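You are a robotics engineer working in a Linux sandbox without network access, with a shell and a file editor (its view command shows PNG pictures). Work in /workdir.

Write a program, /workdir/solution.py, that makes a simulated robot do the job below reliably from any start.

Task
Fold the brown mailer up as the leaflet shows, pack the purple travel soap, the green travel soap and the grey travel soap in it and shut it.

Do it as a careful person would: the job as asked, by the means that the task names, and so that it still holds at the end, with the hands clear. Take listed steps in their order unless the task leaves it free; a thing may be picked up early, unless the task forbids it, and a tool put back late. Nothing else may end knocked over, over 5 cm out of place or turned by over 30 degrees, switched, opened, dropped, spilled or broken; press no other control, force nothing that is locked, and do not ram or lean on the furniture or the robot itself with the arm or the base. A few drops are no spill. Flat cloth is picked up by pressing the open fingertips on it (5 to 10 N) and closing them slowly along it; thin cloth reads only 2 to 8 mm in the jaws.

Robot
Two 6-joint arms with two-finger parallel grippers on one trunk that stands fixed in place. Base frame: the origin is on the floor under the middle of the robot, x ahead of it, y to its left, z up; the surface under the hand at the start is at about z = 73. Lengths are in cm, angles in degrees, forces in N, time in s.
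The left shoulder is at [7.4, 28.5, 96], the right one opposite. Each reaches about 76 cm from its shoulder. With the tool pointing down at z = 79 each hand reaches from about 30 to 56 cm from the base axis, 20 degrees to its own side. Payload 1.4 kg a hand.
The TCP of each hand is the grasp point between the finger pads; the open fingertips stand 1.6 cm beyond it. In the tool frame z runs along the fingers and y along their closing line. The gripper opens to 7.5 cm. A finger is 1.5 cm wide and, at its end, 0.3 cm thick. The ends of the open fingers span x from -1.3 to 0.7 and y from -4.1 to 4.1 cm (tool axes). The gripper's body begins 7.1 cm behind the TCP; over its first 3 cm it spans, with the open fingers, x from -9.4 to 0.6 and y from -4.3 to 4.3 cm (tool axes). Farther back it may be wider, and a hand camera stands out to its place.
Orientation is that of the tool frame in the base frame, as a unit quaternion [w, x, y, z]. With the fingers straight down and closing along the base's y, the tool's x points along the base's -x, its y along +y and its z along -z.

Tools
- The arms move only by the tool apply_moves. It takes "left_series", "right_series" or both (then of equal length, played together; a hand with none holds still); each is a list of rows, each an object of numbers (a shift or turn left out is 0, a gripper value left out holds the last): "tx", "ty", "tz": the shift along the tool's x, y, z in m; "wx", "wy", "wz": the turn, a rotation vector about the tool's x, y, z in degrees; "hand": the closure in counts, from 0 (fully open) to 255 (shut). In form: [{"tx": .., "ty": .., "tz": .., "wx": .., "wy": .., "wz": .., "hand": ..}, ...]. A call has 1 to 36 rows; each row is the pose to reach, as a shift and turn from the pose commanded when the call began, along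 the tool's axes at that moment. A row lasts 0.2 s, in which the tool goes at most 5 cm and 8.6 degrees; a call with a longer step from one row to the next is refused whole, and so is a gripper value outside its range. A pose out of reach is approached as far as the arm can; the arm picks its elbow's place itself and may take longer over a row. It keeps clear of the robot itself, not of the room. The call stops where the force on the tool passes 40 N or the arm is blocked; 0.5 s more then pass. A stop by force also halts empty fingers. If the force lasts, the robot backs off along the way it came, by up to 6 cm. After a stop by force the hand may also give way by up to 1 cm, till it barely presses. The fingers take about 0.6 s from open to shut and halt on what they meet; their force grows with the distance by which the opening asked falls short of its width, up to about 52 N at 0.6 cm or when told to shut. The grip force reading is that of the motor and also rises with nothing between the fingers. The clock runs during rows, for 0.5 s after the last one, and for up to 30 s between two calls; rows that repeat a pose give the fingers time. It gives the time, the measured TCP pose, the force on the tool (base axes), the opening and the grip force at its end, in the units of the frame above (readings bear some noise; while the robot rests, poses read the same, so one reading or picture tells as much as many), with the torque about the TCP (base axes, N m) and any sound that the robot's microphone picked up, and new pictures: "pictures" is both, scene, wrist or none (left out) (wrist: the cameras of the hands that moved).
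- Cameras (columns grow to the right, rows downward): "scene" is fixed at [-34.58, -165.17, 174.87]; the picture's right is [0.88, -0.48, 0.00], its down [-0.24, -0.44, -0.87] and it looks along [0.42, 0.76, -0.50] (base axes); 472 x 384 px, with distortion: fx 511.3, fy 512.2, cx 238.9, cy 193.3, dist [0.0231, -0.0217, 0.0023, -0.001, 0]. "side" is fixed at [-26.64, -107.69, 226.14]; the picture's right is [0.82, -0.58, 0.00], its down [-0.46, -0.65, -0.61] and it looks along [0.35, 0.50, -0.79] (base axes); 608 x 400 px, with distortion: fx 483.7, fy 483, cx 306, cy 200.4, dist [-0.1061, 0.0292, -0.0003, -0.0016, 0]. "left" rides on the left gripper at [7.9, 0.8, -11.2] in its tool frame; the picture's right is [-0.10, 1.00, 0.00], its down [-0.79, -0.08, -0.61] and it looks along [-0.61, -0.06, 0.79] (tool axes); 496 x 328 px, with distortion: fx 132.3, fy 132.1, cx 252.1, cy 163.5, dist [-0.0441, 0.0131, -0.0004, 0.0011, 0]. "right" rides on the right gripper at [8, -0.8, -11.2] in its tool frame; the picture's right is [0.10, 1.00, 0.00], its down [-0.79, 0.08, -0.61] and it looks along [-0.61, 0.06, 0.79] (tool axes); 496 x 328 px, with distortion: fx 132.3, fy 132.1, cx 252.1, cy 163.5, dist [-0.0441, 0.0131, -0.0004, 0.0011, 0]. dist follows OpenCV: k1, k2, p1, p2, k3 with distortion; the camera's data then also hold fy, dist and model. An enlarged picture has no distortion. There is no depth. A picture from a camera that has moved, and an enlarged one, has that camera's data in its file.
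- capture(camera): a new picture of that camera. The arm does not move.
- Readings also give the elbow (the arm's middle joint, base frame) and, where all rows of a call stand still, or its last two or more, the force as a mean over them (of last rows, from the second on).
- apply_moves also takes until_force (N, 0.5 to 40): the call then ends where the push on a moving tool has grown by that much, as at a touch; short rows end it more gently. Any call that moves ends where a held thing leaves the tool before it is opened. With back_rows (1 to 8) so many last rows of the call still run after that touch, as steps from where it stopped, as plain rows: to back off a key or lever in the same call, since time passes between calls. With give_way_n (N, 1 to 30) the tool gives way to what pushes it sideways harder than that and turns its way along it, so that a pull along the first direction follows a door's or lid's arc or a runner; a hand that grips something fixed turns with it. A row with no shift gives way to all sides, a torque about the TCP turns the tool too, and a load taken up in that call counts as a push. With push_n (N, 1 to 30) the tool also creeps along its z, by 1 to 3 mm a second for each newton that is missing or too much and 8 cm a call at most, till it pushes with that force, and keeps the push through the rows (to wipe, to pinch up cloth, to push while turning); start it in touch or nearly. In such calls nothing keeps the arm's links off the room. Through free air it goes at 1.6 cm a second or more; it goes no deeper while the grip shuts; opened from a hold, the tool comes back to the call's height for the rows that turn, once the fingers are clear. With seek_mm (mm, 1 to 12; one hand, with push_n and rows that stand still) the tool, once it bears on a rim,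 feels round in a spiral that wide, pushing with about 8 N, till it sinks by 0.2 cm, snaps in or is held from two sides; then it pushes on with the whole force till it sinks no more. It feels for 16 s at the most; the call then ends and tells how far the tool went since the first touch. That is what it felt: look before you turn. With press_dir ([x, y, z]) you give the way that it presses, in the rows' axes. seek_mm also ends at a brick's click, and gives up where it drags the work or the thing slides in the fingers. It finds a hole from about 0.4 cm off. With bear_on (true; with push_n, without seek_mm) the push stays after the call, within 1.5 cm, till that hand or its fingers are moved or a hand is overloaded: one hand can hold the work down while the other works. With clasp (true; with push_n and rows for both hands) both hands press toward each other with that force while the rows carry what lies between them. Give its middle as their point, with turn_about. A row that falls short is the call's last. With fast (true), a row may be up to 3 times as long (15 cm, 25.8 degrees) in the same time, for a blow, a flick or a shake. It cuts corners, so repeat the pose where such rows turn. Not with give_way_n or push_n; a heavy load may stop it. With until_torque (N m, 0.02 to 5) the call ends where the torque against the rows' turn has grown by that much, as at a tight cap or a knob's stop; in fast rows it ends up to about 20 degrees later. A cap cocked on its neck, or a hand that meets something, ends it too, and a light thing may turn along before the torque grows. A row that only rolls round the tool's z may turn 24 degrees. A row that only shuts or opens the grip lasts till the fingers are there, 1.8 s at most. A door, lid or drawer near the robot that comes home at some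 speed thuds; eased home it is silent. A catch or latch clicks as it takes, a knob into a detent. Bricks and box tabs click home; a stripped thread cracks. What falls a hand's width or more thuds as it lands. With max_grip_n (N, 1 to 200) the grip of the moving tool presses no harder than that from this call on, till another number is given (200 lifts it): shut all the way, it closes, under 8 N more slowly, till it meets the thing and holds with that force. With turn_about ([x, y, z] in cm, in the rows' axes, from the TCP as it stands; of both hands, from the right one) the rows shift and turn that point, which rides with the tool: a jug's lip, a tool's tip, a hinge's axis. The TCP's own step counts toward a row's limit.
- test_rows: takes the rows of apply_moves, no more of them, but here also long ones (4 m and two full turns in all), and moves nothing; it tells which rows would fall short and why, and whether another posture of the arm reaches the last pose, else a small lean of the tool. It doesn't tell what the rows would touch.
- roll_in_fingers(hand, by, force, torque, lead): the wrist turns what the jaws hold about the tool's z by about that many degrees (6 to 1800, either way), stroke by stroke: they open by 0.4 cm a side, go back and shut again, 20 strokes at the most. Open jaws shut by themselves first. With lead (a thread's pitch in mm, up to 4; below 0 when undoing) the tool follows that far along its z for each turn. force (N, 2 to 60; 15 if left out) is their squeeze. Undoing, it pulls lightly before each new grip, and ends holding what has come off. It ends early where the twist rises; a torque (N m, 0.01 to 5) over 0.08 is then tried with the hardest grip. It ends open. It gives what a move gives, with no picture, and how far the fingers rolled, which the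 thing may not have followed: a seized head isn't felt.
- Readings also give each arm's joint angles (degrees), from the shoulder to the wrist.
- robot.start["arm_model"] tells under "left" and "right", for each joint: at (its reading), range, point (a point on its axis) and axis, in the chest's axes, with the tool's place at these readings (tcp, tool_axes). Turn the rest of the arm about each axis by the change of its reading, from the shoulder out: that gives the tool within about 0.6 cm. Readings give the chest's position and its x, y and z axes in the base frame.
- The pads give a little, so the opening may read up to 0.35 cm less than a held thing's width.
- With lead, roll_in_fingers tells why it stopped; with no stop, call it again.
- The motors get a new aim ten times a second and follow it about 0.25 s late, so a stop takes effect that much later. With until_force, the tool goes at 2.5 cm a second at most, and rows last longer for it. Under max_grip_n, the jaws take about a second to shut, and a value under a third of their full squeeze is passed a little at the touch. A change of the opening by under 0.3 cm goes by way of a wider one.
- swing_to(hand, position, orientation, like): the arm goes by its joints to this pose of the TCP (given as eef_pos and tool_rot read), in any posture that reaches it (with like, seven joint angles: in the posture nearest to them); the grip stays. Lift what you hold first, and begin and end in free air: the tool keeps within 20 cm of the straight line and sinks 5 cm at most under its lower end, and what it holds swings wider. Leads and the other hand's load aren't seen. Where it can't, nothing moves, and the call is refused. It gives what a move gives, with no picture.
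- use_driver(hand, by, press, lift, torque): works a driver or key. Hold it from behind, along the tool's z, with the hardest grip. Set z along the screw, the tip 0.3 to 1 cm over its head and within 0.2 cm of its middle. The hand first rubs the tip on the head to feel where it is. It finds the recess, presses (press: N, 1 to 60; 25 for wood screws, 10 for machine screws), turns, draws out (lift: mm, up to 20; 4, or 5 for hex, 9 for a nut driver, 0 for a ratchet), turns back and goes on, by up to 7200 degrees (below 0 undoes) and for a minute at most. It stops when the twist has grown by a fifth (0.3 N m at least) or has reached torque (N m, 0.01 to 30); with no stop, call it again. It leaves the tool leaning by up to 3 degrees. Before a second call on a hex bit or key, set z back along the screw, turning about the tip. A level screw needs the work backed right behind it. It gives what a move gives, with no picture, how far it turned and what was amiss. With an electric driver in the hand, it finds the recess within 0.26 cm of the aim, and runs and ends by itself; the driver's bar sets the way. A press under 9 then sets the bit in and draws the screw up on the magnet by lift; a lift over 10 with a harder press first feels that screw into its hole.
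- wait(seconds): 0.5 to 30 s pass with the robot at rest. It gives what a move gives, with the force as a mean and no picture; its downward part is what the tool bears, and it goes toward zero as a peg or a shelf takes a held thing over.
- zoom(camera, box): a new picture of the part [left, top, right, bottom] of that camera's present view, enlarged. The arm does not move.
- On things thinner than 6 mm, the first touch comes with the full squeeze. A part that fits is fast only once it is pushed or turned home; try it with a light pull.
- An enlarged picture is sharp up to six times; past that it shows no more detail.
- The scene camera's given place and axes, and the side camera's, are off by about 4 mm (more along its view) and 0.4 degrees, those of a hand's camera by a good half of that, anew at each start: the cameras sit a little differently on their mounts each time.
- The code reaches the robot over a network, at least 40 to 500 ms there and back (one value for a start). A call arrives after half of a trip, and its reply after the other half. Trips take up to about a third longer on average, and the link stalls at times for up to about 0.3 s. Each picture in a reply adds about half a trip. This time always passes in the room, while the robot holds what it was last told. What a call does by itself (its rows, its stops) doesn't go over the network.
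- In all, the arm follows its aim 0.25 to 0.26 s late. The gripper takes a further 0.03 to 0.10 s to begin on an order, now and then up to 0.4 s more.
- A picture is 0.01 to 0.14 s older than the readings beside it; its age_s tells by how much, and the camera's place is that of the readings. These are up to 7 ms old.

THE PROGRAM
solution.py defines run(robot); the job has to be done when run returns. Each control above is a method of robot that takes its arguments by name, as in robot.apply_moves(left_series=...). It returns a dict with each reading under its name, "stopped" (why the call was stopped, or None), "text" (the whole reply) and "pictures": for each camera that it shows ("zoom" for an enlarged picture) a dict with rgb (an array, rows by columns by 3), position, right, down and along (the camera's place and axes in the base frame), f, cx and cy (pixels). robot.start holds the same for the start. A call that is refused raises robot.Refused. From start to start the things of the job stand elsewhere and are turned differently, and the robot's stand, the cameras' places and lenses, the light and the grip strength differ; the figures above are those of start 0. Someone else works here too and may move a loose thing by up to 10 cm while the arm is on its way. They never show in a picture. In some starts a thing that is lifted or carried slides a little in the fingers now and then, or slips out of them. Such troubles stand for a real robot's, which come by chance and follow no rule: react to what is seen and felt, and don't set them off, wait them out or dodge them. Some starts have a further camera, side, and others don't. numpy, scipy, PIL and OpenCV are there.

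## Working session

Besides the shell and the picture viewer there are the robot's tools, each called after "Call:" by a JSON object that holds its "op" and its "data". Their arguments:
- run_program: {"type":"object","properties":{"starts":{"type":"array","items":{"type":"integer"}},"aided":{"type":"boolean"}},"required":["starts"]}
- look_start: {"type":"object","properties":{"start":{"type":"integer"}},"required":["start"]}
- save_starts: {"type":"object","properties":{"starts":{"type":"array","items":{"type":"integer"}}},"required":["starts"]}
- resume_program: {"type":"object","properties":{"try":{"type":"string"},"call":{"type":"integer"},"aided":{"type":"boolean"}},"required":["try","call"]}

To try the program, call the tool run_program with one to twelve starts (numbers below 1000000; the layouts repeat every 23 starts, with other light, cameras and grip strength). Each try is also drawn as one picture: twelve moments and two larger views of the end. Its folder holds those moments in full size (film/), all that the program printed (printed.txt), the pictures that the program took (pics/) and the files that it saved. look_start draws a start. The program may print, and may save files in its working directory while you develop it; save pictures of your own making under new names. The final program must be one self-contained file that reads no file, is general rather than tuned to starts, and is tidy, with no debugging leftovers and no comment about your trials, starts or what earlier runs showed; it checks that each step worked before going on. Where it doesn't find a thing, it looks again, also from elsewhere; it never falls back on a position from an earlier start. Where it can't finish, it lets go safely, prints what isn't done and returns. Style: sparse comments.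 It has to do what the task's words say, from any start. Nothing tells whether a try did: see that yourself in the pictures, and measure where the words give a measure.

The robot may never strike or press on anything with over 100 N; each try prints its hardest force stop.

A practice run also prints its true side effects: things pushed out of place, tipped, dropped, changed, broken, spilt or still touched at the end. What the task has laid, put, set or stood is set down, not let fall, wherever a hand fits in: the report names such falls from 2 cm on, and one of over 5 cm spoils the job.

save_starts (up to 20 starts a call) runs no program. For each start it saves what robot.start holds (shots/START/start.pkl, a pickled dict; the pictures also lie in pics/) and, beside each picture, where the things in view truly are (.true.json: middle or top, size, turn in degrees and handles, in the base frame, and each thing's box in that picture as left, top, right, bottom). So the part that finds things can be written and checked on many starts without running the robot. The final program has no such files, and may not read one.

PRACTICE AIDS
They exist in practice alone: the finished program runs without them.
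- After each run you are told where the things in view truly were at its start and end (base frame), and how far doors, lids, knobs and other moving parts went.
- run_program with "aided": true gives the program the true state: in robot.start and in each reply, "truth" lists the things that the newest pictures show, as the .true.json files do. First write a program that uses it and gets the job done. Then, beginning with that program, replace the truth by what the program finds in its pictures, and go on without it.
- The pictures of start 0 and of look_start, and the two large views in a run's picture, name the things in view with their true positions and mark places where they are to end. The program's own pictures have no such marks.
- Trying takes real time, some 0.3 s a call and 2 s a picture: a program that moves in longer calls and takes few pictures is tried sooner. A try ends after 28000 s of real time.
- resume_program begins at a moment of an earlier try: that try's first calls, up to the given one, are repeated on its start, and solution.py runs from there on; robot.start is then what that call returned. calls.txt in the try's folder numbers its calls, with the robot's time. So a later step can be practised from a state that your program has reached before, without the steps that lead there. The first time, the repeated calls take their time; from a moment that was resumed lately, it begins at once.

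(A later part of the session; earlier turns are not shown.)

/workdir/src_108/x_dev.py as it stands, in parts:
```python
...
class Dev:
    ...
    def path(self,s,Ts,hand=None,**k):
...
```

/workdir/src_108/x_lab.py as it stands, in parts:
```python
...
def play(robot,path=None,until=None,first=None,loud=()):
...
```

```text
truly, at the end (base frame, cm): brown mailer middle [39.0, 1.0, 73.1], turned -92.0 degrees; travel soap middle [39.2, 0.3, 74.2], turned 88.0 degrees; brown mailer inside top [39.4, 1.0, 73.3], turned -92.0 degrees; travel soap middle [39.2, 0.6, 76.0], turned -92.0 degrees; travel soap middle [39.1, 1.1, 77.8], turned 88.0 degrees; brown mailer left wall top middle [39.3, 11.0, 80.5], turned to 90.3 degrees (shut 90.0, open 0.0); brown mailer right wall top middle [38.7, -9.0, 80.4], turned to 91.9 degrees (shut 90.0, open 0.0); brown mailer left front ear middle [36.3, 11.1, 76.7], turned to 89.5 degrees (shut 90.0, open 0.0); brown mailer left outer wall middle [39.3, 11.4, 76.8], turned to 89.6 degrees (shut 90.0, open 0.0); brown mailer left inner wall middle [39.3, 10.6, 76.9], turned to 89.2 degrees (shut 90.0, open 0.0); brown mailer left lid wing middle [39.5, 10.1, 77.5], turned to 91.8 degrees (shut 90.0, open 0.0); brown mailer right outer wall middle [38.7, -9.3, 76.8], turned to 89.6 degrees (shut 90.0, open 0.0); brown mailer left back ear middle [42.2, 10.9, 76.6], turned to 89.5 degrees (shut 90.0, open 0.0); brown mailer right lid wing middle [39.0, -8.1, 77.5], turned to 92.1 degrees (shut 90.0, open 0.0); brown mailer right back ear middle [41.7, -9.1, 76.6], turned to 89.5 degrees (shut 90.0, open 0.0); brown mailer lid middle [39.1, 1.0, 80.2], turned to 91.5 degrees (shut 90.0, open 0.0)
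truly, parts that move: brown mailer right back ear turns from 90 (shut) to 0 (open) degrees: 0 at the start, -18.3 to 139.7 on the way, 89.5 at the end; brown mailer left front ear turns from 90 (shut) to 0 (open) degrees: -0 at the start, -13.3 to 163.9 on the way, 89.5 at the end; brown mailer right lid wing turns from 90 (shut) to 0 (open) degrees: 0 at the start, 0 to 165.8 on the way, 92.1 at the end; brown mailer right wall top turns from 90 (shut) to 0 (open) degrees: 0 at the start, 0 to 99.3 on the way, 91.9 at the end; brown mailer right outer wall turns from 90 (shut) to 0 (open) degrees: -0 at the start, -0.1 to 90.3 on the way, 89.6 at the end; brown mailer right inner wall turns from 90 (shut) to 0 (open) degrees: 0 at the start, 0 to 105.6 on the way, 87.5 at the end; brown mailer front wall turns from 90 (shut) to 0 (open) degrees: -0 at the start, -0 to 141.6 on the way, 89.2 at the end; brown mailer back wall turns from 90 (shut) to 0 (open) degrees: -0 at the start, -0.6 to 143.2 on the way, 91 at the end
The mailer is folded, packed and shut.

start 116: the program ran to its end; ended at 874 s after 489 calls; force stops 1, the hardest at 40 N; side effects: none; picture: runs/109_start116/film.png
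truly, at the start (base frame, cm): brown mailer middle [44.7, -7.1, 73.1], turned -124.0 degrees; travel soap middle [38.0, 18.4, 73.9], turned 53.0 degrees; brown mailer inside top [45.0, -7.4, 73.3], turned -124.0 degrees; travel soap middle [36.5, 32.5, 73.9], turned -165.0 degrees; travel soap middle [32.0, -52.4, 73.9], turned 110.0 degrees; brown mailer right wall top middle [34.7, -22.1, 73.1], turned to 0.0 degrees (shut 90.0, open 0.0); brown mailer right outer wall middle [36.9, -18.8, 73.1], turned to -0.0 degrees (shut 90.0, open 0.0); brown mailer right inner wall middle [32.5, -25.3, 73.1], turned to 0.0 degrees (shut 90.0, open 0.0); brown mailer right front ear middle [30.4, -12.5, 73.1], turned to -0.0 degrees (shut 90.0, open 0.0); brown mailer right back ear middle [45.2, -22.4, 73.1], turned to 0.0 degrees (shut 90.0, open 0.0); brown mailer front wall middle [37.2, -2.1, 73.1], turned to -0.0 degrees (shut 90.0, open 0.0); brown mailer back wall middle [52.2, -12.2, 73.1], turned to -0.0 degrees (shut 90.0, open 0.0); brown mailer right lid wing middle [52.9, -27.0, 73.1], turned to 0.0 degrees (shut 90.0, open 0.0); brown mailer left front ear middle [44.2, 8.1, 73.1], turned to -0.0 degrees (shut 90.0, open 0.0); brown mailer lid middle [59.6, -17.1, 73.1], turned to -0.0 degrees (shut 90.0, open 0.0); brown mailer left outer wall middle [52.5, 4.5, 73.1], turned to -0.0 degrees (shut 90.0, open 0.0)
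truly, at the end (base frame, cm): brown mailer middle [39.3, 1.4, 73.1], turned -92.0 degrees; travel soap middle [39.2, 1.8, 76.0], turned -94.0 degrees; brown mailer inside top [39.7, 1.4, 73.3], turned -92.0 degrees; travel soap middle [38.8, 1.1, 74.2], turned 86.0 degrees; travel soap middle [39.9, 1.5, 77.8], turned -92.0 degrees; brown mailer left wall top middle [39.6, 11.4, 80.5], turned to 90.3 degrees (shut 90.0, open 0.0); brown mailer right wall top middle [39.0, -8.6, 80.4], turned to 91.8 degrees (shut 90.0, open 0.0); brown mailer left front ear middle [36.6, 11.5, 76.7], turned to 89.5 degrees (shut 90.0, open 0.0); brown mailer left outer wall middle [39.7, 11.7, 76.8], turned to 89.6 degrees (shut 90.0, open 0.0); brown mailer left lid wing middle [39.8, 10.6, 77.5], turned to 89.2 degrees (shut 90.0, open 0.0); brown mailer left inner wall middle [39.6, 11.0, 76.9], turned to 89.2 degrees (shut 90.0, open 0.0); brown mailer right front ear middle [36.0, -8.5, 76.7], turned to 89.5 degrees (shut 90.0, open 0.0); brown mailer right outer wall middle [39.0, -9.0, 76.8], turned to 89.6 degrees (shut 90.0, open 0.0); brown mailer left back ear middle [42.6, 11.3, 76.6], turned to 89.5 degrees (shut 90.0, open 0.0); brown mailer right inner wall middle [39.0, -8.2, 76.8], turned to 87.7 degrees (shut 90.0, open 0.0); brown mailer right lid wing middle [39.3, -7.8, 77.5], turned to 90.5 degrees (shut 90.0, open 0.0)
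truly, parts that move: brown mailer right wall top turns from 90 (shut) to 0 (open) degrees: 0 at the start, 0 to 99.4 on the way, 91.8 at the end; brown mailer right outer wall turns from 90 (shut) to 0 (open) degrees: -0 at the start, -0 to 90.3 on the way, 89.6 at the end; brown mailer right inner wall turns from 90 (shut) to 0 (open) degrees: 0 at the start, 0 to 104.3 on the way, 87.7 at the end; brown mailer right front ear turns from 90 (shut) to 0 (open) degrees: -0 at the start, -16.8 to 156.6 on the way, 89.5 at the end; brown mailer right back ear turns from 90 (shut) to 0 (open) degrees: 0 at the start, -13.5 to 142.8 on the way, 89.5 at the end; brown mailer front wall turns from 90 (shut) to 0 (open) degrees: -0 at the start, -0 to 142.7 on the way, 89.2 at the end; brown mailer back wall turns from 90 (shut) to 0 (open) degrees: -0 at the start, -0.5 to 141.6 on the way, 91 at the end; brown mailer right lid wing turns from 90 (shut) to 0 (open) degrees: 0 at the start, 0 to 169.6 on the way, 90.5 at the end
The mailer is folded, packed and shut.

start 117: the program ran to its end; ended at 1094 s after 501 calls; force stops 0; side effects: none; picture: runs/109_start117/film.png
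truly, at the start (base frame, cm): brown mailer middle [44.7, -3.4, 73.1], turned -68.0 degrees; travel soap middle [43.9, 37.7, 73.9], turned 100.0 degrees; brown mailer inside top [45.0, -3.3, 73.3], turned -68.0 degrees; travel soap middle [62.9, 32.3, 73.9], turned -14.0 degrees; travel soap middle [44.5, -38.7, 73.9], turned -51.0 degrees; brown mailer front wall middle [36.3, -6.7, 73.1], turned to -0.0 degrees (shut 90.0, open 0.0); brown mailer right front ear middle [41.0, -18.2, 73.1], turned to -0.0 degrees (shut 90.0, open 0.0); brown mailer left front ear middle [31.8, 4.8, 73.1], turned to -0.0 degrees (shut 90.0, open 0.0); brown mailer right outer wall middle [49.8, -16.4, 73.1], turned to -0.0 degrees (shut 90.0, open 0.0); brown mailer left inner wall middle [36.6, 17.0, 73.1], turned to 0.0 degrees (shut 90.0, open 0.0); brown mailer left wall top middle [38.0, 13.3, 73.1], turned to 0.0 degrees (shut 90.0, open 0.0); brown mailer left outer wall middle [39.5, 9.6, 73.1], turned to -0.0 degrees (shut 90.0, open 0.0); brown mailer right wall top middle [51.3, -20.1, 73.1], turned to 0.0 degrees (shut 90.0, open 0.0); brown mailer back wall middle [53.1, 0.0, 73.1], turned to -0.0 degrees (shut 90.0, open 0.0); brown mailer right inner wall middle [52.8, -23.8, 73.1], turned to 0.0 degrees (shut 90.0, open 0.0); brown mailer right back ear middle [57.5, -11.6, 73.1], turned to 0.0 degrees (shut 90.0, open 0.0)
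truly, at the end (base frame, cm): brown mailer middle [40.2, 0.6, 73.1], turned -92.0 degrees; travel soap middle [40.5, 0.6, 74.2], turned -92.0 degrees; brown mailer inside top [40.6, 0.6, 73.3], turned -92.0 degrees; travel soap middle [40.4, 0.3, 76.0], turned -93.0 degrees; travel soap middle [40.6, 0.2, 77.8], turned 87.0 degrees; brown mailer left wall top middle [40.6, 10.6, 80.5], turned to 90.0 degrees (shut 90.0, open 0.0); brown mailer right wall top middle [39.8, -9.4, 80.4], turned to 91.2 degrees (shut 90.0, open 0.0); brown mailer left front ear middle [37.5, 10.7, 76.7], turned to 89.5 degrees (shut 90.0, open 0.0); brown mailer left outer wall middle [40.6, 10.9, 76.8], turned to 89.6 degrees (shut 90.0, open 0.0); brown mailer right front ear middle [36.8, -9.3, 76.7], turned to 89.5 degrees (shut 90.0, open 0.0); brown mailer right outer wall middle [39.8, -9.7, 76.8], turned to 89.6 degrees (shut 90.0, open 0.0); brown mailer left inner wall middle [40.6, 10.2, 76.9], turned to 89.4 degrees (shut 90.0, open 0.0); brown mailer left lid wing middle [40.8, 9.8, 77.5], turned to 89.2 degrees (shut 90.0, open 0.0); brown mailer right inner wall middle [39.8, -9.0, 76.8], turned to 88.2 degrees (shut 90.0, open 0.0); brown mailer right lid wing middle [40.1, -8.5, 77.5], turned to 91.8 degrees (shut 90.0, open 0.0); brown mailer left back ear middle [43.5, 10.5, 76.6], turned to 89.5 degrees (shut 90.0, open 0.0)
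truly, parts that move: brown mailer front wall turns from 90 (shut) to 0 (open) degrees: -0 at the start, -0 to 140.9 on the way, 89.2 at the end; brown mailer right front ear turns from 90 (shut) to 0 (open) degrees: -0 at the start, -11.9 to 145.5 on the way, 89.5 at the end; brown mailer left front ear turns from 90 (shut) to 0 (open) degrees: -0 at the start, -11.9 to 157.1 on the way, 89.5 at the end; brown mailer right outer wall turns from 90 (shut) to 0 (open) degrees: -0 at the start, -0 to 90.3 on the way, 89.6 at the end; brown mailer left inner wall turns from 90 (shut) to 0 (open) degrees: 0 at the start, -0.1 to 111.8 on the way, 89.4 at the end; brown mailer left wall top turns from 90 (shut) to 0 (open) degrees: 0 at the start, 0 to 91.7 on the way, 90 at the end; brown mailer left outer wall turns from 90 (shut) to 0 (open) degrees: -0 at the start, -0 to 90.3 on the way, 89.6 at the end; brown mailer right wall top turns from 90 (shut) to 0 (open) degrees: 0 at the start, -0.1 to 99.4 on the way, 91.2 at the end
The mailer is folded, packed and shut.

start 118: the program ran to its end; ended at 1016 s after 488 calls; force stops 0; side effects: none; picture: runs/109_start118/film.png
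truly, at the start (base frame, cm): brown mailer middle [47.1, -7.4, 73.1], turned -113.0 degrees; travel soap middle [41.1, 27.5, 73.9], turned -109.0 degrees; brown mailer inside top [47.4, -7.6, 73.3], turned -113.0 degrees; travel soap middle [62.4, 40.4, 73.9], turned -146.0 degrees; travel soap middle [47.1, -32.7, 73.9], turned 88.0 degrees; brown mailer right front ear middle [34.0, -15.4, 73.1], turned to -0.0 degrees (shut 90.0, open 0.0); brown mailer front wall middle [38.7, -3.9, 73.1], turned to -0.0 degrees (shut 90.0, open 0.0); brown mailer right outer wall middle [41.6, -20.3, 73.1], turned to -0.0 degrees (shut 90.0, open 0.0); brown mailer right wall top middle [40.1, -24.0, 73.1], turned to 0.0 degrees (shut 90.0, open 0.0); brown mailer right inner wall middle [38.6, -27.6, 73.1], turned to 0.0 degrees (shut 90.0, open 0.0); brown mailer left front ear middle [43.7, 7.5, 73.1], turned to -0.0 degrees (shut 90.0, open 0.0); brown mailer right back ear middle [50.5, -22.3, 73.1], turned to 0.0 degrees (shut 90.0, open 0.0); brown mailer back wall middle [55.4, -10.9, 73.1], turned to -0.0 degrees (shut 90.0, open 0.0); brown mailer left outer wall middle [52.5, 5.5, 73.1], turned to -0.0 degrees (shut 90.0, open 0.0); brown mailer left wall top middle [54.0, 9.2, 73.1], turned to 0.0 degrees (shut 90.0, open 0.0); brown mailer left back ear middle [60.1, 0.6, 73.1], turned to 0.0 degrees (shut 90.0, open 0.0)
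truly, at the end (base frame, cm): brown mailer middle [40.3, 0.6, 73.1], turned -92.0 degrees; travel soap middle [40.6, 0.6, 74.2], turned 89.0 degrees; brown mailer inside top [40.7, 0.6, 73.3], turned -92.0 degrees; travel soap middle [40.6, 0.5, 76.0], turned 88.0 degrees; travel soap middle [40.8, 0.9, 77.8], turned -92.0 degrees; brown mailer left wall top middle [40.7, 10.7, 80.5], turned to 89.8 degrees (shut 90.0, open 0.0); brown mailer left front ear middle [37.6, 10.8, 76.7], turned to 89.5 degrees (shut 90.0, open 0.0); brown mailer right wall top middle [39.9, -9.4, 80.4], turned to 90.8 degrees (shut 90.0, open 0.0); brown mailer left outer wall middle [40.7, 11.0, 76.8], turned to 89.6 degrees (shut 90.0, open 0.0); brown mailer left inner wall middle [40.7, 10.3, 76.9], turned to 89.6 degrees (shut 90.0, open 0.0); brown mailer left lid wing middle [40.9, 9.9, 77.5], turned to 89.2 degrees (shut 90.0, open 0.0); brown mailer right front ear middle [36.8, -9.2, 76.7], turned to 89.5 degrees (shut 90.0, open 0.0); brown mailer right outer wall middle [39.8, -9.7, 76.8], turned to 89.6 degrees (shut 90.0, open 0.0); brown mailer left back ear middle [43.6, 10.5, 76.6], turned to 89.5 degrees (shut 90.0, open 0.0); brown mailer right inner wall middle [39.9, -9.0, 76.8], turned to 88.6 degrees (shut 90.0, open 0.0); brown mailer right lid wing middle [40.1, -8.6, 77.5], turned to 89.5 degrees (shut 90.0, open 0.0)
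truly, parts that move: brown mailer right front ear turns from 90 (shut) to 0 (open) degrees: -0 at the start, -18.9 to 153.9 on the way, 89.5 at the end; brown mailer front wall turns from 90 (shut) to 0 (open) degrees: -0 at the start, -0 to 143.5 on the way, 88.9 at the end; brown mailer right outer wall turns from 90 (shut) to 0 (open) degrees: -0 at the start, -0 to 90.3 on the way, 89.6 at the end; brown mailer right wall top turns from 90 (shut) to 0 (open) degrees: 0 at the start, -0.1 to 99.5 on the way, 90.8 at the end; brown mailer right inner wall turns from 90 (shut) to 0 (open) degrees: 0 at the start, 0 to 109.9 on the way, 88.6 at the end; brown mailer left front ear turns from 90 (shut) to 0 (open) degrees: -0 at the start, -18.9 to 159.2 on the way, 89.5 at the end; brown mailer right back ear turns from 90 (shut) to 0 (open) degrees: 0 at the start, -10.6 to 143.7 on the way, 89.5 at the end; brown mailer back wall turns from 90 (shut) to 0 (open) degrees: -0 at the start, -0.5 to 140.3 on the way, 90.9 at the end
The mailer is folded, packed and shut.

start 119: the program ran to its end; ended at 902 s after 489 calls; force stops 0; side effects: none; picture: runs/109_start119/film.png
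truly, at the start (base frame, cm): brown mailer middle [42.1, 16.5, 73.1], turned -100.0 degrees; travel soap middle [38.0, 44.9, 73.9], turned -6.0 degrees; brown mailer inside top [42.5, 16.4, 73.3], turned -100.0 degrees; travel soap middle [58.0, 42.5, 73.9], turned 116.0 degrees; travel soap middle [48.3, -30.1, 73.9], turned -9.0 degrees; brown mailer right front ear middle [31.1, 5.8, 73.1], turned to -0.0 degrees (shut 90.0, open 0.0); brown mailer right inner wall middle [38.2, -5.1, 73.1], turned to 0.0 degrees (shut 90.0, open 0.0); brown mailer right wall top middle [38.9, -1.2, 73.1], turned to 0.0 degrees (shut 90.0, open 0.0); brown mailer right outer wall middle [39.6, 2.7, 73.1], turned to -0.0 degrees (shut 90.0, open 0.0); brown mailer left front ear middle [35.5, 30.2, 73.1], turned to -0.0 degrees (shut 90.0, open 0.0); brown mailer front wall middle [33.2, 18.1, 73.1], turned to -0.0 degrees (shut 90.0, open 0.0); brown mailer left outer wall middle [44.6, 30.2, 73.1], turned to -0.0 degrees (shut 90.0, open 0.0); brown mailer left wall top middle [45.3, 34.2, 73.1], turned to 0.0 degrees (shut 90.0, open 0.0); brown mailer right back ear middle [48.7, 2.7, 73.1], turned to 0.0 degrees (shut 90.0, open 0.0); brown mailer left inner wall middle [46.0, 38.0, 73.1], turned to 0.0 degrees (shut 90.0, open 0.0); brown mailer left back ear middle [53.1, 27.1, 73.1], turned to 0.0 degrees (shut 90.0, open 0.0)
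truly, at the end (base frame, cm): brown mailer middle [39.5, 0.5, 73.1], turned -93.0 degrees; travel soap middle [40.0, 0.3, 74.2], turned -92.0 degrees; brown mailer inside top [39.9, 0.5, 73.3], turned -93.0 degrees; travel soap middle [39.9, 0.7, 76.0], turned 86.0 degrees; travel soap middle [39.6, 0.7, 77.8], turned 87.0 degrees; brown mailer left wall top middle [40.0, 10.5, 80.4], turned to 90.7 degrees (shut 90.0, open 0.0); brown mailer right wall top middle [39.0, -9.5, 80.4], turned to 91.9 degrees (shut 90.0, open 0.0); brown mailer left front ear middle [36.9, 10.7, 76.7], turned to 89.5 degrees (shut 90.0, open 0.0); brown mailer left outer wall middle [40.0, 10.9, 76.8], turned to 89.6 degrees (shut 90.0, open 0.0); brown mailer left lid wing middle [40.1, 9.7, 77.5], turned to 89.2 degrees (shut 90.0, open 0.0); brown mailer left inner wall middle [39.9, 10.2, 76.9], turned to 88.8 degrees (shut 90.0, open 0.0); brown mailer right front ear middle [36.0, -9.3, 76.7], turned to 89.5 degrees (shut 90.0, open 0.0); brown mailer right outer wall middle [39.0, -9.8, 76.8], turned to 89.6 degrees (shut 90.0, open 0.0); brown mailer left back ear middle [42.9, 10.4, 76.6], turned to 89.5 degrees (shut 90.0, open 0.0); brown mailer right lid wing middle [39.3, -8.7, 77.5], turned to 89.5 degrees (shut 90.0, open 0.0); brown mailer right inner wall middle [39.1, -9.1, 76.8], turned to 87.5 degrees (shut 90.0, open 0.0)
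truly, parts that move: brown mailer right front ear turns from 90 (shut) to 0 (open) degrees: -0 at the start, -23 to 159.5 on the way, 89.5 at the end; brown mailer right inner wall turns from 90 (shut) to 0 (open) degrees: 0 at the start, -0.2 to 104.4 on the way, 87.5 at the end; brown mailer right wall top turns from 90 (shut) to 0 (open) degrees: 0 at the start, 0 to 99.4 on the way, 91.9 at the end; brown mailer right outer wall turns from 90 (shut) to 0 (open) degrees: -0 at the start, -0 to 90.3 on the way, 89.6 at the end; brown mailer left front ear turns from 90 (shut) to 0 (open) degrees: -0 at the start, -23 to 160.8 on the way, 89.5 at the end; brown mailer front wall turns from 90 (shut) to 0 (open) degrees: -0 at the start, -0 to 145 on the way, 89 at the end; brown mailer left outer wall turns from 90 (shut) to 0 (open) degrees: -0 at the start, -0 to 90.4 on the way, 89.6 at the end; brown mailer left wall top turns from 90 (shut) to 0 (open) degrees: 0 at the start, 0 to 92.3 on the way, 90.7 at the end
The mailer is folded, packed and shut.

start 120: the program ran to its end; ended at 1015 s after 545 calls; force stops 2, the hardest at 40 N; side effects: none; picture: runs/109_start120/film.png
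truly, at the start (base frame, cm): brown mailer middle [42.7, -13.4, 73.1], turned -103.0 degrees; travel soap middle [48.0, 31.2, 73.9], turned 173.0 degrees; brown mailer inside top [43.1, -13.5, 73.3], turned -103.0 degrees; travel soap middle [33.2, 17.8, 73.9], turned 83.0 degrees; travel soap middle [48.5, -58.7, 73.9], turned 58.0 degrees; brown mailer front wall middle [33.9, -11.3, 73.1], turned to -0.0 degrees (shut 90.0, open 0.0); brown mailer right front ear middle [31.1, -23.3, 73.1], turned to -0.0 degrees (shut 90.0, open 0.0); brown mailer left front ear middle [36.9, 0.8, 73.1], turned to -0.0 degrees (shut 90.0, open 0.0); brown mailer right outer wall middle [39.4, -27.0, 73.1], turned to -0.0 degrees (shut 90.0, open 0.0); brown mailer right wall top middle [38.5, -30.9, 73.1], turned to 0.0 degrees (shut 90.0, open 0.0); brown mailer left outer wall middle [46.0, 0.2, 73.1], turned to -0.0 degrees (shut 90.0, open 0.0); brown mailer left wall top middle [46.9, 4.1, 73.1], turned to 0.0 degrees (shut 90.0, open 0.0); brown mailer right inner wall middle [37.6, -34.7, 73.1], turned to 0.0 degrees (shut 90.0, open 0.0); brown mailer left inner wall middle [47.8, 7.9, 73.1], turned to 0.0 degrees (shut 90.0, open 0.0); brown mailer right back ear middle [48.5, -27.5, 73.1], turned to 0.0 degrees (shut 90.0, open 0.0); brown mailer back wall middle [51.5, -15.5, 73.1], turned to -0.0 degrees (shut 90.0, open 0.0)
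truly, at the end (base frame, cm): brown mailer middle [39.1, 0.9, 73.1], turned -91.0 degrees; travel soap middle [39.5, 0.5, 74.2], turned 89.0 degrees; brown mailer inside top [39.5, 0.9, 73.3], turned -91.0 degrees; travel soap middle [39.4, 0.6, 76.0], turned -92.0 degrees; travel soap middle [39.3, 1.0, 77.8], turned -91.0 degrees; brown mailer left wall top middle [39.3, 10.9, 80.5], turned to 88.3 degrees (shut 90.0, open 0.0); brown mailer right wall top middle [39.0, -9.1, 80.5], turned to 89.0 degrees (shut 90.0, open 0.0); brown mailer left outer wall middle [39.3, 11.2, 76.8], turned to 89.6 degrees (shut 90.0, open 0.0); brown mailer right front ear middle [35.9, -9.1, 76.7], turned to 89.5 degrees (shut 90.0, open 0.0); brown mailer right outer wall middle [39.0, -9.5, 76.8], turned to 89.6 degrees (shut 90.0, open 0.0); brown mailer left inner wall middle [39.3, 10.5, 76.9], turned to 91.1 degrees (shut 90.0, open 0.0); brown mailer left lid wing middle [39.5, 10.1, 77.5], turned to 89.2 degrees (shut 90.0, open 0.0); brown mailer right lid wing middle [39.2, -8.2, 77.5], turned to 93.1 degrees (shut 90.0, open 0.0); brown mailer lid middle [39.2, 0.9, 80.2], turned to 91.6 degrees (shut 90.0, open 0.0); brown mailer front wall middle [33.7, 1.0, 76.8], turned to 89.2 degrees (shut 90.0, open 0.0); brown mailer tuck flap middle [34.0, 1.0, 76.7], turned to 88.0 degrees (shut 90.0, open 0.0)
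truly, parts that move: brown mailer front wall turns from 90 (shut) to 0 (open) degrees: -0 at the start, -0 to 135.4 on the way, 89.2 at the end; brown mailer right front ear turns from 90 (shut) to 0 (open) degrees: -0 at the start, -1.8 to 170.3 on the way, 89.5 at the end; brown mailer left front ear turns from 90 (shut) to 0 (open) degrees: -0 at the start, -1.8 to 172 on the way, 89.5 at the end; brown mailer right outer wall turns from 90 (shut) to 0 (open) degrees: -0 at the start, -0.2 to 90.6 on the way, 89.6 at the end; brown mailer right wall top turns from 90 (shut) to 0 (open) degrees: 0 at the start, -0.2 to 90.8 on the way, 89 at the end; brown mailer left outer wall turns from 90 (shut) to 0 (open) degrees: -0 at the start, -2.2 to 90.3 on the way, 89.6 at the end; brown mailer left wall top turns from 90 (shut) to 0 (open) degrees: 0 at the start, -0.6 to 90 on the way, 88.3 at the end; brown mailer right inner wall turns from 90 (shut) to 0 (open) degrees: 0 at the start, -0.1 to 107.9 on the way, 90.4 at the end
The mailer is folded, packed and shut.

start 121: the program ran to its end; ended at 1101 s after 488 calls; force stops 0; side effects: none; picture: runs/109_start121/film.png
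truly, at the start (base frame, cm): brown mailer middle [31.8, -6.9, 73.1], turned -60.0 degrees; travel soap middle [32.8, 30.8, 73.9], turned -119.0 degrees; brown mailer inside top [32.2, -6.7, 73.3], turned -60.0 degrees; travel soap middle [57.7, 23.6, 73.9], turned 84.0 degrees; travel soap middle [32.2, -39.4, 73.9], turned -110.0 degrees; brown mailer right front ear middle [30.3, -22.1, 73.1], turned to -0.0 degrees (shut 90.0, open 0.0); brown mailer left back ear middle [33.4, 8.2, 73.1], turned to 0.0 degrees (shut 90.0, open 0.0); brown mailer front wall middle [24.0, -11.4, 73.1], turned to -0.0 degrees (shut 90.0, open 0.0); brown mailer left inner wall middle [21.0, 12.1, 73.1], turned to 0.0 degrees (shut 90.0, open 0.0); brown mailer left wall top middle [22.9, 8.7, 73.1], turned to 0.0 degrees (shut 90.0, open 0.0); brown mailer right outer wall middle [38.8, -19.1, 73.1], turned to -0.0 degrees (shut 90.0, open 0.0); brown mailer left outer wall middle [24.9, 5.2, 73.1], turned to -0.0 degrees (shut 90.0, open 0.0); brown mailer left lid wing middle [41.4, 12.3, 73.1], turned to 0.0 degrees (shut 90.0, open 0.0); brown mailer right wall top middle [40.8, -22.5, 73.1], turned to 0.0 degrees (shut 90.0, open 0.0); brown mailer right inner wall middle [42.7, -26.0, 73.1], turned to 0.0 degrees (shut 90.0, open 0.0); brown mailer right back ear middle [45.7, -13.3, 73.1], turned to 0.0 degrees (shut 90.0, open 0.0)
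truly, at the end (base frame, cm): brown mailer middle [40.6, 0.6, 73.1], turned -92.0 degrees; travel soap middle [41.0, 0.3, 74.2], turned 88.0 degrees; brown mailer inside top [41.0, 0.6, 73.3], turned -92.0 degrees; travel soap middle [41.1, 0.5, 76.0], turned -90.0 degrees; travel soap middle [40.9, 0.4, 77.8], turned 88.0 degrees; brown mailer left wall top middle [41.0, 10.6, 80.4], turned to 90.4 degrees (shut 90.0, open 0.0); brown mailer right wall top middle [40.3, -9.4, 80.4], turned to 91.6 degrees (shut 90.0, open 0.0); brown mailer left front ear middle [38.0, 10.7, 76.7], turned to 89.5 degrees (shut 90.0, open 0.0); brown mailer left outer wall middle [41.0, 11.0, 76.8], turned to 89.6 degrees (shut 90.0, open 0.0); brown mailer right front ear middle [37.2, -9.3, 76.7], turned to 89.5 degrees (shut 90.0, open 0.0); brown mailer right outer wall middle [40.2, -9.7, 76.8], turned to 89.6 degrees (shut 90.0, open 0.0); brown mailer left lid wing middle [41.2, 9.8, 77.5], turned to 89.2 degrees (shut 90.0, open 0.0); brown mailer left inner wall middle [41.0, 10.3, 76.9], turned to 89.0 degrees (shut 90.0, open 0.0); brown mailer right inner wall middle [40.3, -9.0, 76.8], turned to 87.8 degrees (shut 90.0, open 0.0); brown mailer right lid wing middle [40.5, -8.5, 77.5], turned to 91.4 degrees (shut 90.0, open 0.0); brown mailer right back ear middle [43.2, -9.5, 76.6], turned to 89.5 degrees (shut 90.0, open 0.0)
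truly, parts that move: brown mailer right front ear turns from 90 (shut) to 0 (open) degrees: -0 at the start, -14.1 to 153.6 on the way, 89.5 at the end; brown mailer left back ear turns from 90 (shut) to 0 (open) degrees: 0 at the start, -9.3 to 147.7 on the way, 89.5 at the end; brown mailer front wall turns from 90 (shut) to 0 (open) degrees: -0 at the start, -0 to 141.9 on the way, 89.2 at the end; brown mailer left inner wall turns from 90 (shut) to 0 (open) degrees: 0 at the start, 0 to 111.5 on the way, 89 at the end; brown mailer left wall top turns from 90 (shut) to 0 (open) degrees: 0 at the start, 0 to 91.9 on the way, 90.4 at the end; brown mailer right outer wall turns from 90 (shut) to 0 (open) degrees: -0 at the start, -0 to 90.3 on the way, 89.6 at the end; brown mailer left outer wall turns from 90 (shut) to 0 (open) degrees: -0 at the start, -0.1 to 90.3 on the way, 89.6 at the end; brown mailer left lid wing turns from 90 (shut) to 0 (open) degrees: 0 at the start, -0.3 to 170.2 on the way, 89.2 at the end
The mailer is folded, packed and shut.
```

```bash
cd /workdir; sed -n '/def side_pose/,$p' src/f_fold.py | head -150; grep -n "def " src/f_fold.py; head -c 600 runs/109_start112/calls.txt; echo; for s in 103 112 116 120; do echo $s; grep -n -i "force on\|stopped\|blocked" runs/109_start$s/calls.txt | cut -c1-260; done
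```

```text
8:def on_wall(k, angle, x, r, off):
17:    def tool(self, k, point, z, x, tip=TIP):
21:    def push(self, k, force):
24:    def pry_pose(self, x, lean, height):
28:    def pry(self, x, lean, rise):
32:        def tip(which=1.0):
35:        def bear(T, which, force=20):
38:        def state(tag):
68:    def lift_front(self, rise):
86:    def spot(self, k, point, attitude, tip=TIP):
89:    def lead(self, k, path, attitude, force=(0, 0, 0), speed=1.2, tip=TIP):
96:    def hold(self, k, spot, attitude, force, height=1.0):
105:    def unhold(self):
109:    def press(self, side, stages, speed=1.2, openings=None, tip=TIP):
116:    def lag_behind(self, side, T, tip, normal):
121:    def bend(self, side, stage, angles, dwell, tip=TIP, limit=16):
137:    def wall_stage(self, k, wall, x, attitudes, r=6.1, tip=TIP):
138:        def stage(angle):
144:    def under_lid(self):
157:    def bend_front(self, y, attitude, peak, dwell):
169:    def grip_front(self, k, dip=65, x=4.5, z=4.5):
179:    def shift_box(self, goal, press=1.5, lean=0):
186:    def let_go(self):
191:    def fold_ear(self, k, wall, peak=150):
195:        def attitude(a):
198:        def point(a, r=3.7, off=0.6):
202:        def stage(a, load):
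215:    def jaw_pose(self, k, point, dip, opening=0, lean=27):
220:    def under_side(self, k):
231:    def side_sweep(self, k, stages, y=-0.5, lean=27):
241:    def raise_side(self, k):
245:    def leave_side(self, k):
250:    def roll_side(self, k):
261:    def bear_on_side(self, k, force, opening, grip=None):
267:    def clamp_side(self, k):
273:    def seat_side(self, k):
290:    def free_side(self, k):
298:    def pinch_back_ear(self, k):
301:        def pinch(x, r=2.5):
309:    def right_back_wall(self):
318:    def mark(self, *a):
321:    def note(self, *a):
1 1.5 s apply_moves
2 5.6 s apply_moves
3 5.7 s capture
4 6.0 s capture
5 6.2 s capture
6 6.4 s capture
7 10.6 s apply_moves
8 14.7 s apply_moves
9 14.9 s capture
10 15.2 s capture
11 19.8 s apply_moves
12 23.3 s apply_moves
13 23.4 s zoom
14 26.6 s apply_moves
15 28.7 s apply_moves
16 29.9 s apply_moves
17 32.6 s apply_moves
18 32.8 s zoom
19 34.3 s apply_moves
20 39.4 s apply_moves
21 39.5 s zoom
22 43.5 s apply_moves
23 48.2 s apply_moves
24 49.5 s apply_moves
25 52.5 s apply_moves
26 52.7 s zoom
27 58.5 s apply_moves
28 63.6 s apply_moves
29 63.7 s zoom
30 64.0 s zoom
31 64.2 s zoom
32 68.
103
112
116
120
```

```bash
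cd /workdir && sed -n 213,316p src/f_fold.py; cat src/x_lab.py | head -120; ls runs/109_start112 runs/109_start112/film
```

```text
        self.sight.angles[name] = 83

    def jaw_pose(self, k, point, dip, opening=0, lean=27):
        """The hand points in at the side wall, jaws above each other, with the lower fingertip at the point."""
        z = slant(180, dip) + [0, np.tan(np.radians(lean)), 0]
        return self.tool(k, point, z, np.array([0, -1.0, 0]), TIP - [0, k * (opening / 2 + 0.15), 0])

    def under_side(self, k):
        side, flat = SIDE_OF[k], self.sight.box
        self.travel(side, self.jaw_pose(k, [29, -3.5, 1.5], 24), 0)
        self.shift_box(flat @ turn([-k * 10.33, 0, 0], [0, -k, 0], 16), 0)
        tilted, self.sight.box = self.sight.box, flat
        self.mark('tilt')
        self.move(side, [self.aim(side, self.jaw_pose(k, [21, -2, 1.3], 23))])
        self.sight.box = tilted
        self.shift_box(flat, 9, 8)
        self.mark('lowered', side)

    def side_sweep(self, k, stages, y=-0.5, lean=27):
        """stages: the outer wall's angle, the lower fingertip's height on it, the hand's dip, its push and its opening."""
        poses = []
        for angle, r, dip, load, opening in stages:
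            c, s = np.cos(np.radians(angle)), np.sin(np.radians(angle))
            poses.append((self.jaw_pose(k, [10.33 + r * c + 0.3 * s, y, 0.15 + r * s - 0.3 * c], dip, opening, lean),
                          self.push(k, [-s * load, 0, c * load])))
        self.press(SIDE_OF[k], poses, openings=[s[-1] for s in stages])
        self.mark(str(stages[-1]), SIDE_OF[k])

    def raise_side(self, k):
        self.side_sweep(k, [(12, 8, 23, 1, 0), (20, 6.2, 23, 1, 0), (40, 6, 23, 2, 0), (60, 6, 24, 2, 0), (75, 6, 25, 2.5, 0),
                            (90, 6, 27, 3, 0)])

    def leave_side(self, k):
        self.side_sweep(k, [(70, 6, 25, 1.5, 0), (50, 6, 23, 0.5, 0), (35, 7, 23, 0, 0)])
        self.move(SIDE_OF[k], [self.aim(SIDE_OF[k], self.jaw_pose(k, [23, -1, 4], 24))], speed=3)
        self.sight.angles['outer' + LETTER[k]] = 38

    def roll_side(self, k):
        """Rolls the inner wall over between the open jaws."""
        side, self.clicks = SIDE_OF[k], 0
        self.travel(side, self.jaw_pose(k, [23, -1, 2], 24), 0)
        self.side_sweep(k, [(15, 8.5, 24, 0, 0), (25, 6.5, 24, 0, 2), (45, 5.5, 24, 0.5, 6), (60, 5.5, 24, 1, 6), (75, 5.5, 26, 1.5, 6),
                            (90, 5.5, 30, 2, 6), (90, 5.5, 45, 2, 6), (90, 5.5, 65, 2, 6)])
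        self.side_sweep(k, [(90, 5.5, 78, 2, 6.6), (90, 4.3, 90, 1, 6.2), (90, 3, 90, 0, 5.2), (90, 2, 90, 0, 3.9)], 1.0, 32)
        self.side_sweep(k, [(90, 1.5, 90, 0, 2.4), (90, 1.3, 90, 0, 1.6)], 1.5, 36)
        self.sight.angles.update({'outer' + LETTER[k]: 90, 'top' + LETTER[k]: 80, 'inner' + LETTER[k]: 100,
                                  'ear_f' + LETTER[k]: 90, 'ear_b' + LETTER[k]: 90})

    def bear_on_side(self, k, force, opening, grip=None):
        side, seat = SIDE_OF[k], self.jaw_pose(k, [10.33, 1.5, 1.3], 90, 0.4, 36)
        self.move(side, [self.aim(side, seat, -force * UP, PALM, (13, 22))], opening, 0.8, grip)
        self.brace = side, seat, -force * UP, TIP
        self.mark('f%d %s' % (force, opening), side)

    def clamp_side(self, k):
        self.bear_on_side(k, 0, 0, 200)
        self.bear_on_side(k, 0, 1.4)
        self.bear_on_side(k, 8, 1.4)
        self.bear_on_side(k, 8, 0, 20)

    def seat_side(self, k):
        """The palm presses the top down while the jaws work the inner wall to and fro, till the tabs have found
        their slots, have clicked and are well home. Tells whether they clicked."""
        home = 0
        for stroke in range(8):
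            self.bear_on_side(k, 28, 0, 200 if stroke else None)
            self.bear_on_side(k, 28, 1.4)
            home += self.clicks >= 2
            if home == 3:
                break
        self.bear_on_side(k, 8, 1.4)
        self.bear_on_side(k, 8, 0, 30)
        if self.clicks >= 2:
            self.locked.add(k)
            self.sight.angles.update({'top' + LETTER[k]: 90, 'inner' + LETTER[k]: 90})
        return k in self.locked

    def free_side(self, k):
        side = SIDE_OF[k]
        self.bear_on_side(k, 0, 2.4 if k in self.locked else 4.5)
        T = self.where(side)
        self.move(side, [self.aim(side, pose(d * UP - d * T[:3, 2] / 2) @ T) for d in (2, 7)], speed=2)
        if k not in self.locked:
            self.sight.angles.update({'outer' + LETTER[k]: 51, 'top' + LETTER[k]: 42, 'inner' + LETTER[k]: 66})

    def pinch_back_ear(self, k):
        side, angle = SIDE_OF[k], self.sight.angles['back']

        def pinch(x, r=2.5):
            return self.jaw_pose(k, on_wall(1, angle, x + 0.15, r, -3.0), 90, 0, 12)

        self.travel(side, pinch(11, 9), 4.5)
        self.move(side, [self.aim(side, T) for T in (pinch(11), pinch(10))], [4.5, 2])
        self.jaws(side, 0)
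        self.brace = side, pinch(10), 0 * UP, TIP

    def right_back_wall(self):
        """Draws the back wall upright by the ear that is pinched."""
        side, T, *rest = self.brace
        box = self.sight.box
        T = box @ turn([0, 5.4, 0], [1, 0, 0], 89 - self.sight.angles['back']) @ inv(box) @ T
        self.move(side, [self.aim(side, T)])
        self.brace, self.sight.angles['back'] = (side, T, *rest), 88
        self.mark('back', side)
import pickle,json,os,traceback
from h_job import *
from x_dev import say,true_angles,true_base,SHORT
from c_vis0 import true_box
DRY=os.environ.get('DRY')
JOINT_FRICTION = np.array([0.3, 0.55, 0.5, 0.06, 0.06, 0.06])
def exerted(self, command, T, point):
    """The force that the tool point exerts, from how far the joints stand off their command."""
    torque = np.radians(self.solve(command)[0] - self.solve(T)[0]) * JOINT_STIFFNESS
    return np.linalg.lstsq(self.levers(T, point) / JOINT_FRICTION[:, None], torque / JOINT_FRICTION, rcond=None)[0]

def tip_in_box(self, side, tip=TIP):
    return apply(inv(self.sight.box) @ self.where(side), tip)

Arm.exerted=exerted;Folder.tip_in_box=tip_in_box
class Counted:
    def __init__(s,robot,n=0): s.r=robot;s.n=n;s.start=robot.start;s.Refused=robot.Refused;s.truth={};s.base=None;s.soaps=[];s.last=robot.start
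    def __getattr__(s,k):
        f=getattr(s.r,k)
        def g(**kw):
            s.n+=1;r=f(**kw)
            extra=[l for l in r['text'].split('\n') if l and not l.startswith(('t:','stops so far','left_','right_','chest','head pan','left joints allow','right joints allow'))]
            if k!='zoom' and k!='capture' and (extra or r['stopped']): say('   !',s.n,k,' | '.join(extra) or r['stopped'])
            s.last=r
            if k!='zoom' and k!='capture':
                with open('forces.txt','a') as o: print(s.n,k,r['t'],*[(h[0],r[h+'_ft_force'],r[h+'_gripper_width'],r[h+'_grip_force'],np.round(r[h+'_joint angles']).astype(int).tolist()) for h in SIDES],file=o)
            if r.get('truth'):
                s.truth.update(true_angles(r));s.base=true_base(r) or s.base
                s.soaps=[t for t in r['truth'] if t['name']=='travel soap'] or s.soaps
            return r
        return g
def save(job,name):
    r=job.robot;job.robot=None
    pickle.dump((r.n,job),open(name+'.pkl','wb'));job.robot=r
    say('== next',name,r.n,'t',job.reply['t'])
def restore(robot,path):
    n,job=pickle.load(open('/workdir/runs/'+path+'.pkl','rb'));job.robot=Counted(robot,n);job.__class__=Job;job.clicks=0
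    if DRY: robot.T=dict(job.command);robot.w=dict(job.opening);job.reply=robot.reply()
    return job
def write(job,v,tag):
    os.makedirs('snaps',exist_ok=True)
    im=v.picture['rgb'].copy();cv2.putText(im,'%d %s'%(job.robot.n,tag),(4,18),0,0.6,(255,255,0),1,cv2.LINE_AA)
    cv2.imwrite('snaps/%04d.png'%job.robot.n,im[...,::-1])
def snap(job,tag,cam=None,at=(0,3,4),size=50,keys=None):
    r=job.robot;r.truth={};r.base=None
    P=apply(job.sight.box,np.array(at)+np.array([[1,0,0],[-1,0,0],[0,1,0],[0,-1,0],[0,0,.6],[0,0,-.3]])*size*0.4)
    if cam is None:
        def seen(n):
            L=copy(job.lenses[n]);L.spheres=np.vstack([job.spheres(s) for s in SIDES]);return L.clear(spread(job.sight.frames(),*PATCHES)).mean()
        cam=max(job.fixed,key=seen)
    v=job.picture(cam,P)
    if v is not None: write(job,v,tag)
    b=r.base
    say('#',r.n,tag,b and (b[0][:2],b[1],b[2]),{k:round(v) for k,v in r.truth.items() if abs(v)>1.5 and (not keys or k in keys)})
def tipinfo(job,side,tip=TIP):
    B=job.sight.box
    return 'tip',apply(inv(B)@job.where(side),tip).round(2),'F',(B[:3,:3].T@job.arms[side].exerted(job.command[side],job.reading(side),tip)).round(1),'w',job.width(side)
CAM=dict(at=(0,3,4),size=46);LOUD=dict(mark=True,note=True)
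def _mark(job,tag,side=None,tip=TIP):
    if LOUD['mark']:
        snap(job,tag,**CAM)
        if side: say('     ',*tipinfo(job,side,tip))
Rig.mark=Folder.mark=_mark
Rig.note=Folder.note=lambda j,*a: LOUD['note'] and say('     ',*a)
def closeup(job,side,tag,tip,size=9,keys=None):
    r=job.robot;r.truth={}
    v=job.picture(side,apply(job.where(side),np.array(tip)+np.array([[1,0,0],[-1,0,0],[0,1,0],[0,-1,0]])*size*0.2));write(job,v,tag)
    say('#',r.n,tag,{k:round(v) for k,v in r.truth.items() if abs(v)>0.6 and (not keys or k in keys)},*tipinfo(job,side,tip),job.reply[side+'_grip_force'])
Folder.closeup=lambda j,*a,**k: LOUD.get('close') and closeup(j,*a,**k)
_look=Rig.look
def look(job,slide=1.0,doubts={},*a,**k):
    if DRY: return None
    r=job.robot;r.truth={};r.base=None;n=r.n
    f=_look(job,slide,doubts,*a,**k);S=job.sight;b=r.base
    say('  look',n,S.box[:2,3].round(1),round(heading(S.box)),'true',b and (b[0][:2],b[1]),'%.2f'%f.share,' '.join('%s %d/%s'%(k,round(S.angles[k]),round(r.truth[k]) if k in r.truth else '?') for k in HINGES if doubts.get(k,0)>=10 or abs(S.angles[k]-r.truth.get(k,S.angles[k]))>5 or k in ('front','back')))
    if os.environ.get('KEEP') or LOUD.get('keep'):
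        os.makedirs('looks',exist_ok=True);pickle.dump(([(v.name,v.picture,v.reading,v.spheres,v.tint) for v,_ in f.jitters],job.before,slide,doubts,dict(r.truth),b),open('looks/%04d.pkl'%n,'wb'))
    return f
def look2(job,*a,**k):
    import copy as C;job.before=C.deepcopy(job.sight)
    try: return look(job,*a,**k)
    finally: job.before=None
Rig.look=look2
_las=Mover.look_at_soap
def las(job,side,kind):
    if DRY: return 0
    d=_las(job,side,kind);F=job.soaps[kind];t=min(job.robot.soaps,key=lambda t:np.linalg.norm(F[:3,3]-t['centre']),default=None)
    say('  soap',job.robot.n,kind,'off %.1f'%d,F[:2,3].round(1),round(heading(F)),'true',t and (t['centre'],t['yaw']));return d
Mover.look_at_soap=las
def _report(j,name,e):
    say('TROUBLE',name,j.robot.n,repr(e),[f.name for f in traceback.extract_tb(e.__traceback__)][1:]);snap(j,'trouble',**CAM)
    if LOUD.get('stop'): raise e
Job.report=_report
def play(robot,path=None,until=None,first=None,loud=()):
    j=restore(robot,path) if path else Job(Counted(robot))
    if not hasattr(j,'locked'): j.locked=set() if j.sight.angles['outerR']<80 else {1,-1}
    names=list(Job.STEPS);first=first or (path.split('/')[1] if path else names[0])
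    for name in names[names.index(first):]:
        save(j,name)
        if name==until: break
        LOUD.update(mark=name in loud,note=name in loud)
        try: j.perform(name)
        except Exception as e: say('GIVEN UP',repr(e));LOUD.get('stop') or j.give_up();break
        if not LOUD['mark']: snap(j,name,keys=['-'] if name!='shut' else None,**CAM)
    else: LOUD['mark']=True;j.mark('end');say('DONE',j.robot.n,j.reply['t'])
    return j
runs/109_start112:
calls.txt
film
film.png
pics
printed.txt
solution.py

runs/109_start112/film:
00_0s.png
01_33s.png
02_77s.png
03_113s.png
04_160s.png
05_222s.png
06_283s.png
07_417s.png
08_580s.png
09_719s.png
10_840s.png
11_973s.png
```

```bash
cd /workdir && cp solution.py good_109.py && cp -r src src_109 && cat > solution.py <<'E'
import sys; sys.path.insert(0,'/workdir/src')
from x_lab import *
def run(robot):
    play(robot, until='pack_soaps', loud=['lock_sides'])
E
cat digest.sh; cat fz.py; grep -n "PALM\|MOST_GIVE\|JOINT_STIFF" src/[a-g]_*.py | head; sed -n '/def pressing/,/^    def /p' src/b_model.py src/a_core.py
```

```text
#!/bin/bash
n=${R:-$(ls /workdir/runs | sort | tail -1 | cut -c1-3)}
for d in /workdir/runs/${n}_start${S:-*}; do python3 - $d <<'PY'
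import sys,re,os
d=sys.argv[1];print('===',d);out=''
for l in open(d+'/log.txt').read().replace('\n      tip',' tip').split('\n'):
    l=re.sub(' +',' ',l.replace("'",'').replace(': ',' ')).strip()
    if l.startswith('== next'): p=l.split();out+='\n%s@%s:'%(p[2],p[3])
    elif l.startswith('look'):
        m=re.match(r'look (\d+) \[ ?(\S+) (\S+) ?\] (\S+) true (.*?) (\d\.\d\d) (.*)',l)
        a=re.findall(r'(\w+) (-?\d+)/(\S+)',m[7]);t=re.findall(r'-?[\d.]+',m[5])
        e=' E%.1f'%(((float(t[0])-float(m[2]))**2+(float(t[1])-float(m[3]))**2)**.5) if t else ''
        out+=' [%s%s %s %s]'%(m[6],e if e>' E0.6' else '',m[4],' '.join('%s%s%s'%({'front':'f','back':'b'}.get(k,k),v,'/'+w if w!='?' and abs(int(v)-int(w))>3 else '') for k,v,w in a if not(k.startswith('ear_f') and 'ears' not in out.split('\n')[-1][:4]) and (abs(int(v))>2)))
    elif l.startswith('soap'): p=l.split();out+=' %s(%s)'%(p[2],p[4])
    elif l.startswith('!'):
        if 'click' in l and 'stopped' not in l: out+=' click%d'%l.count('click')
        elif 'left the tool' in l: out+=' lost@'+l.split()[1]
        else: out+='\n   '+l[:200]+'\n'
    elif l.startswith(('TROUBLE','GIVEN','DONE')): out+='\n   '+l[:260]+'\n'
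    elif l.startswith('#') and ' tip ' in l: out+=' {%s}'%' '.join(k[0]+v for k,v in re.findall(r'(tuck|lid) (\d+)',l))
print(out);print(open(d+'/printed.txt').read()[-600:])
PY
done
import sys,re,ast
d,h,a,b=sys.argv[1],sys.argv[2],int(sys.argv[3]),int(sys.argv[4])
clicks={int(l.split()[1]):l.count('click') for l in open('runs/'+d+'/log.txt') if l.strip().startswith('!')}
out=[]
for l in open('runs/'+d+'/forces.txt'):
    n=int(l.split()[0])
    if a<=n<=b:
        t=[ast.literal_eval(x) for x in re.findall(r"\('[lr]'.*?\]\)",l)][h=='r']
        out.append('%d:%s w%.2f g%d%s'%(n,','.join('%d'%round(v) for v in t[1]),t[2],t[3],'*'*clicks.get(n,0)))
print(d,' | '.join(out))
src/a_core.py:14:JOINT_STIFFNESS = np.array([80.0, 80, 80, 10, 10, 10])
src/a_core.py:15:MOST_GIVE = 10.5, 18.0
src/a_core.py:150:    def pressing(self, T, point, force, most=MOST_GIVE):
src/a_core.py:152:        give = np.degrees(self.levers(T, point) @ force / JOINT_STIFFNESS)
src/a_core.py:158:        return np.linalg.inv(100 * levers.T / JOINT_STIFFNESS @ levers)
src/e_motion.py:56:    def aim(self, side, T, force=None, tip=TIP, most=MOST_GIVE):
src/f_fold.py:5:PALM = np.array([0.6, 0, -7.1])
src/f_fold.py:263:        self.move(side, [self.aim(side, seat, -force * UP, PALM, (13, 22))], opening, 0.8, grip)
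    def pressing(self, T, point, force, most=MOST_GIVE):
        """The command under which the soft joints rest at T while that tool point exerts the force."""
        give = np.degrees(self.levers(T, point) @ force / JOINT_STIFFNESS)
        return self.bent(T, give / max(1, *np.divide(gap(T, self.bent(T, give)), most)))

    def stiffness(self, T, point):
```

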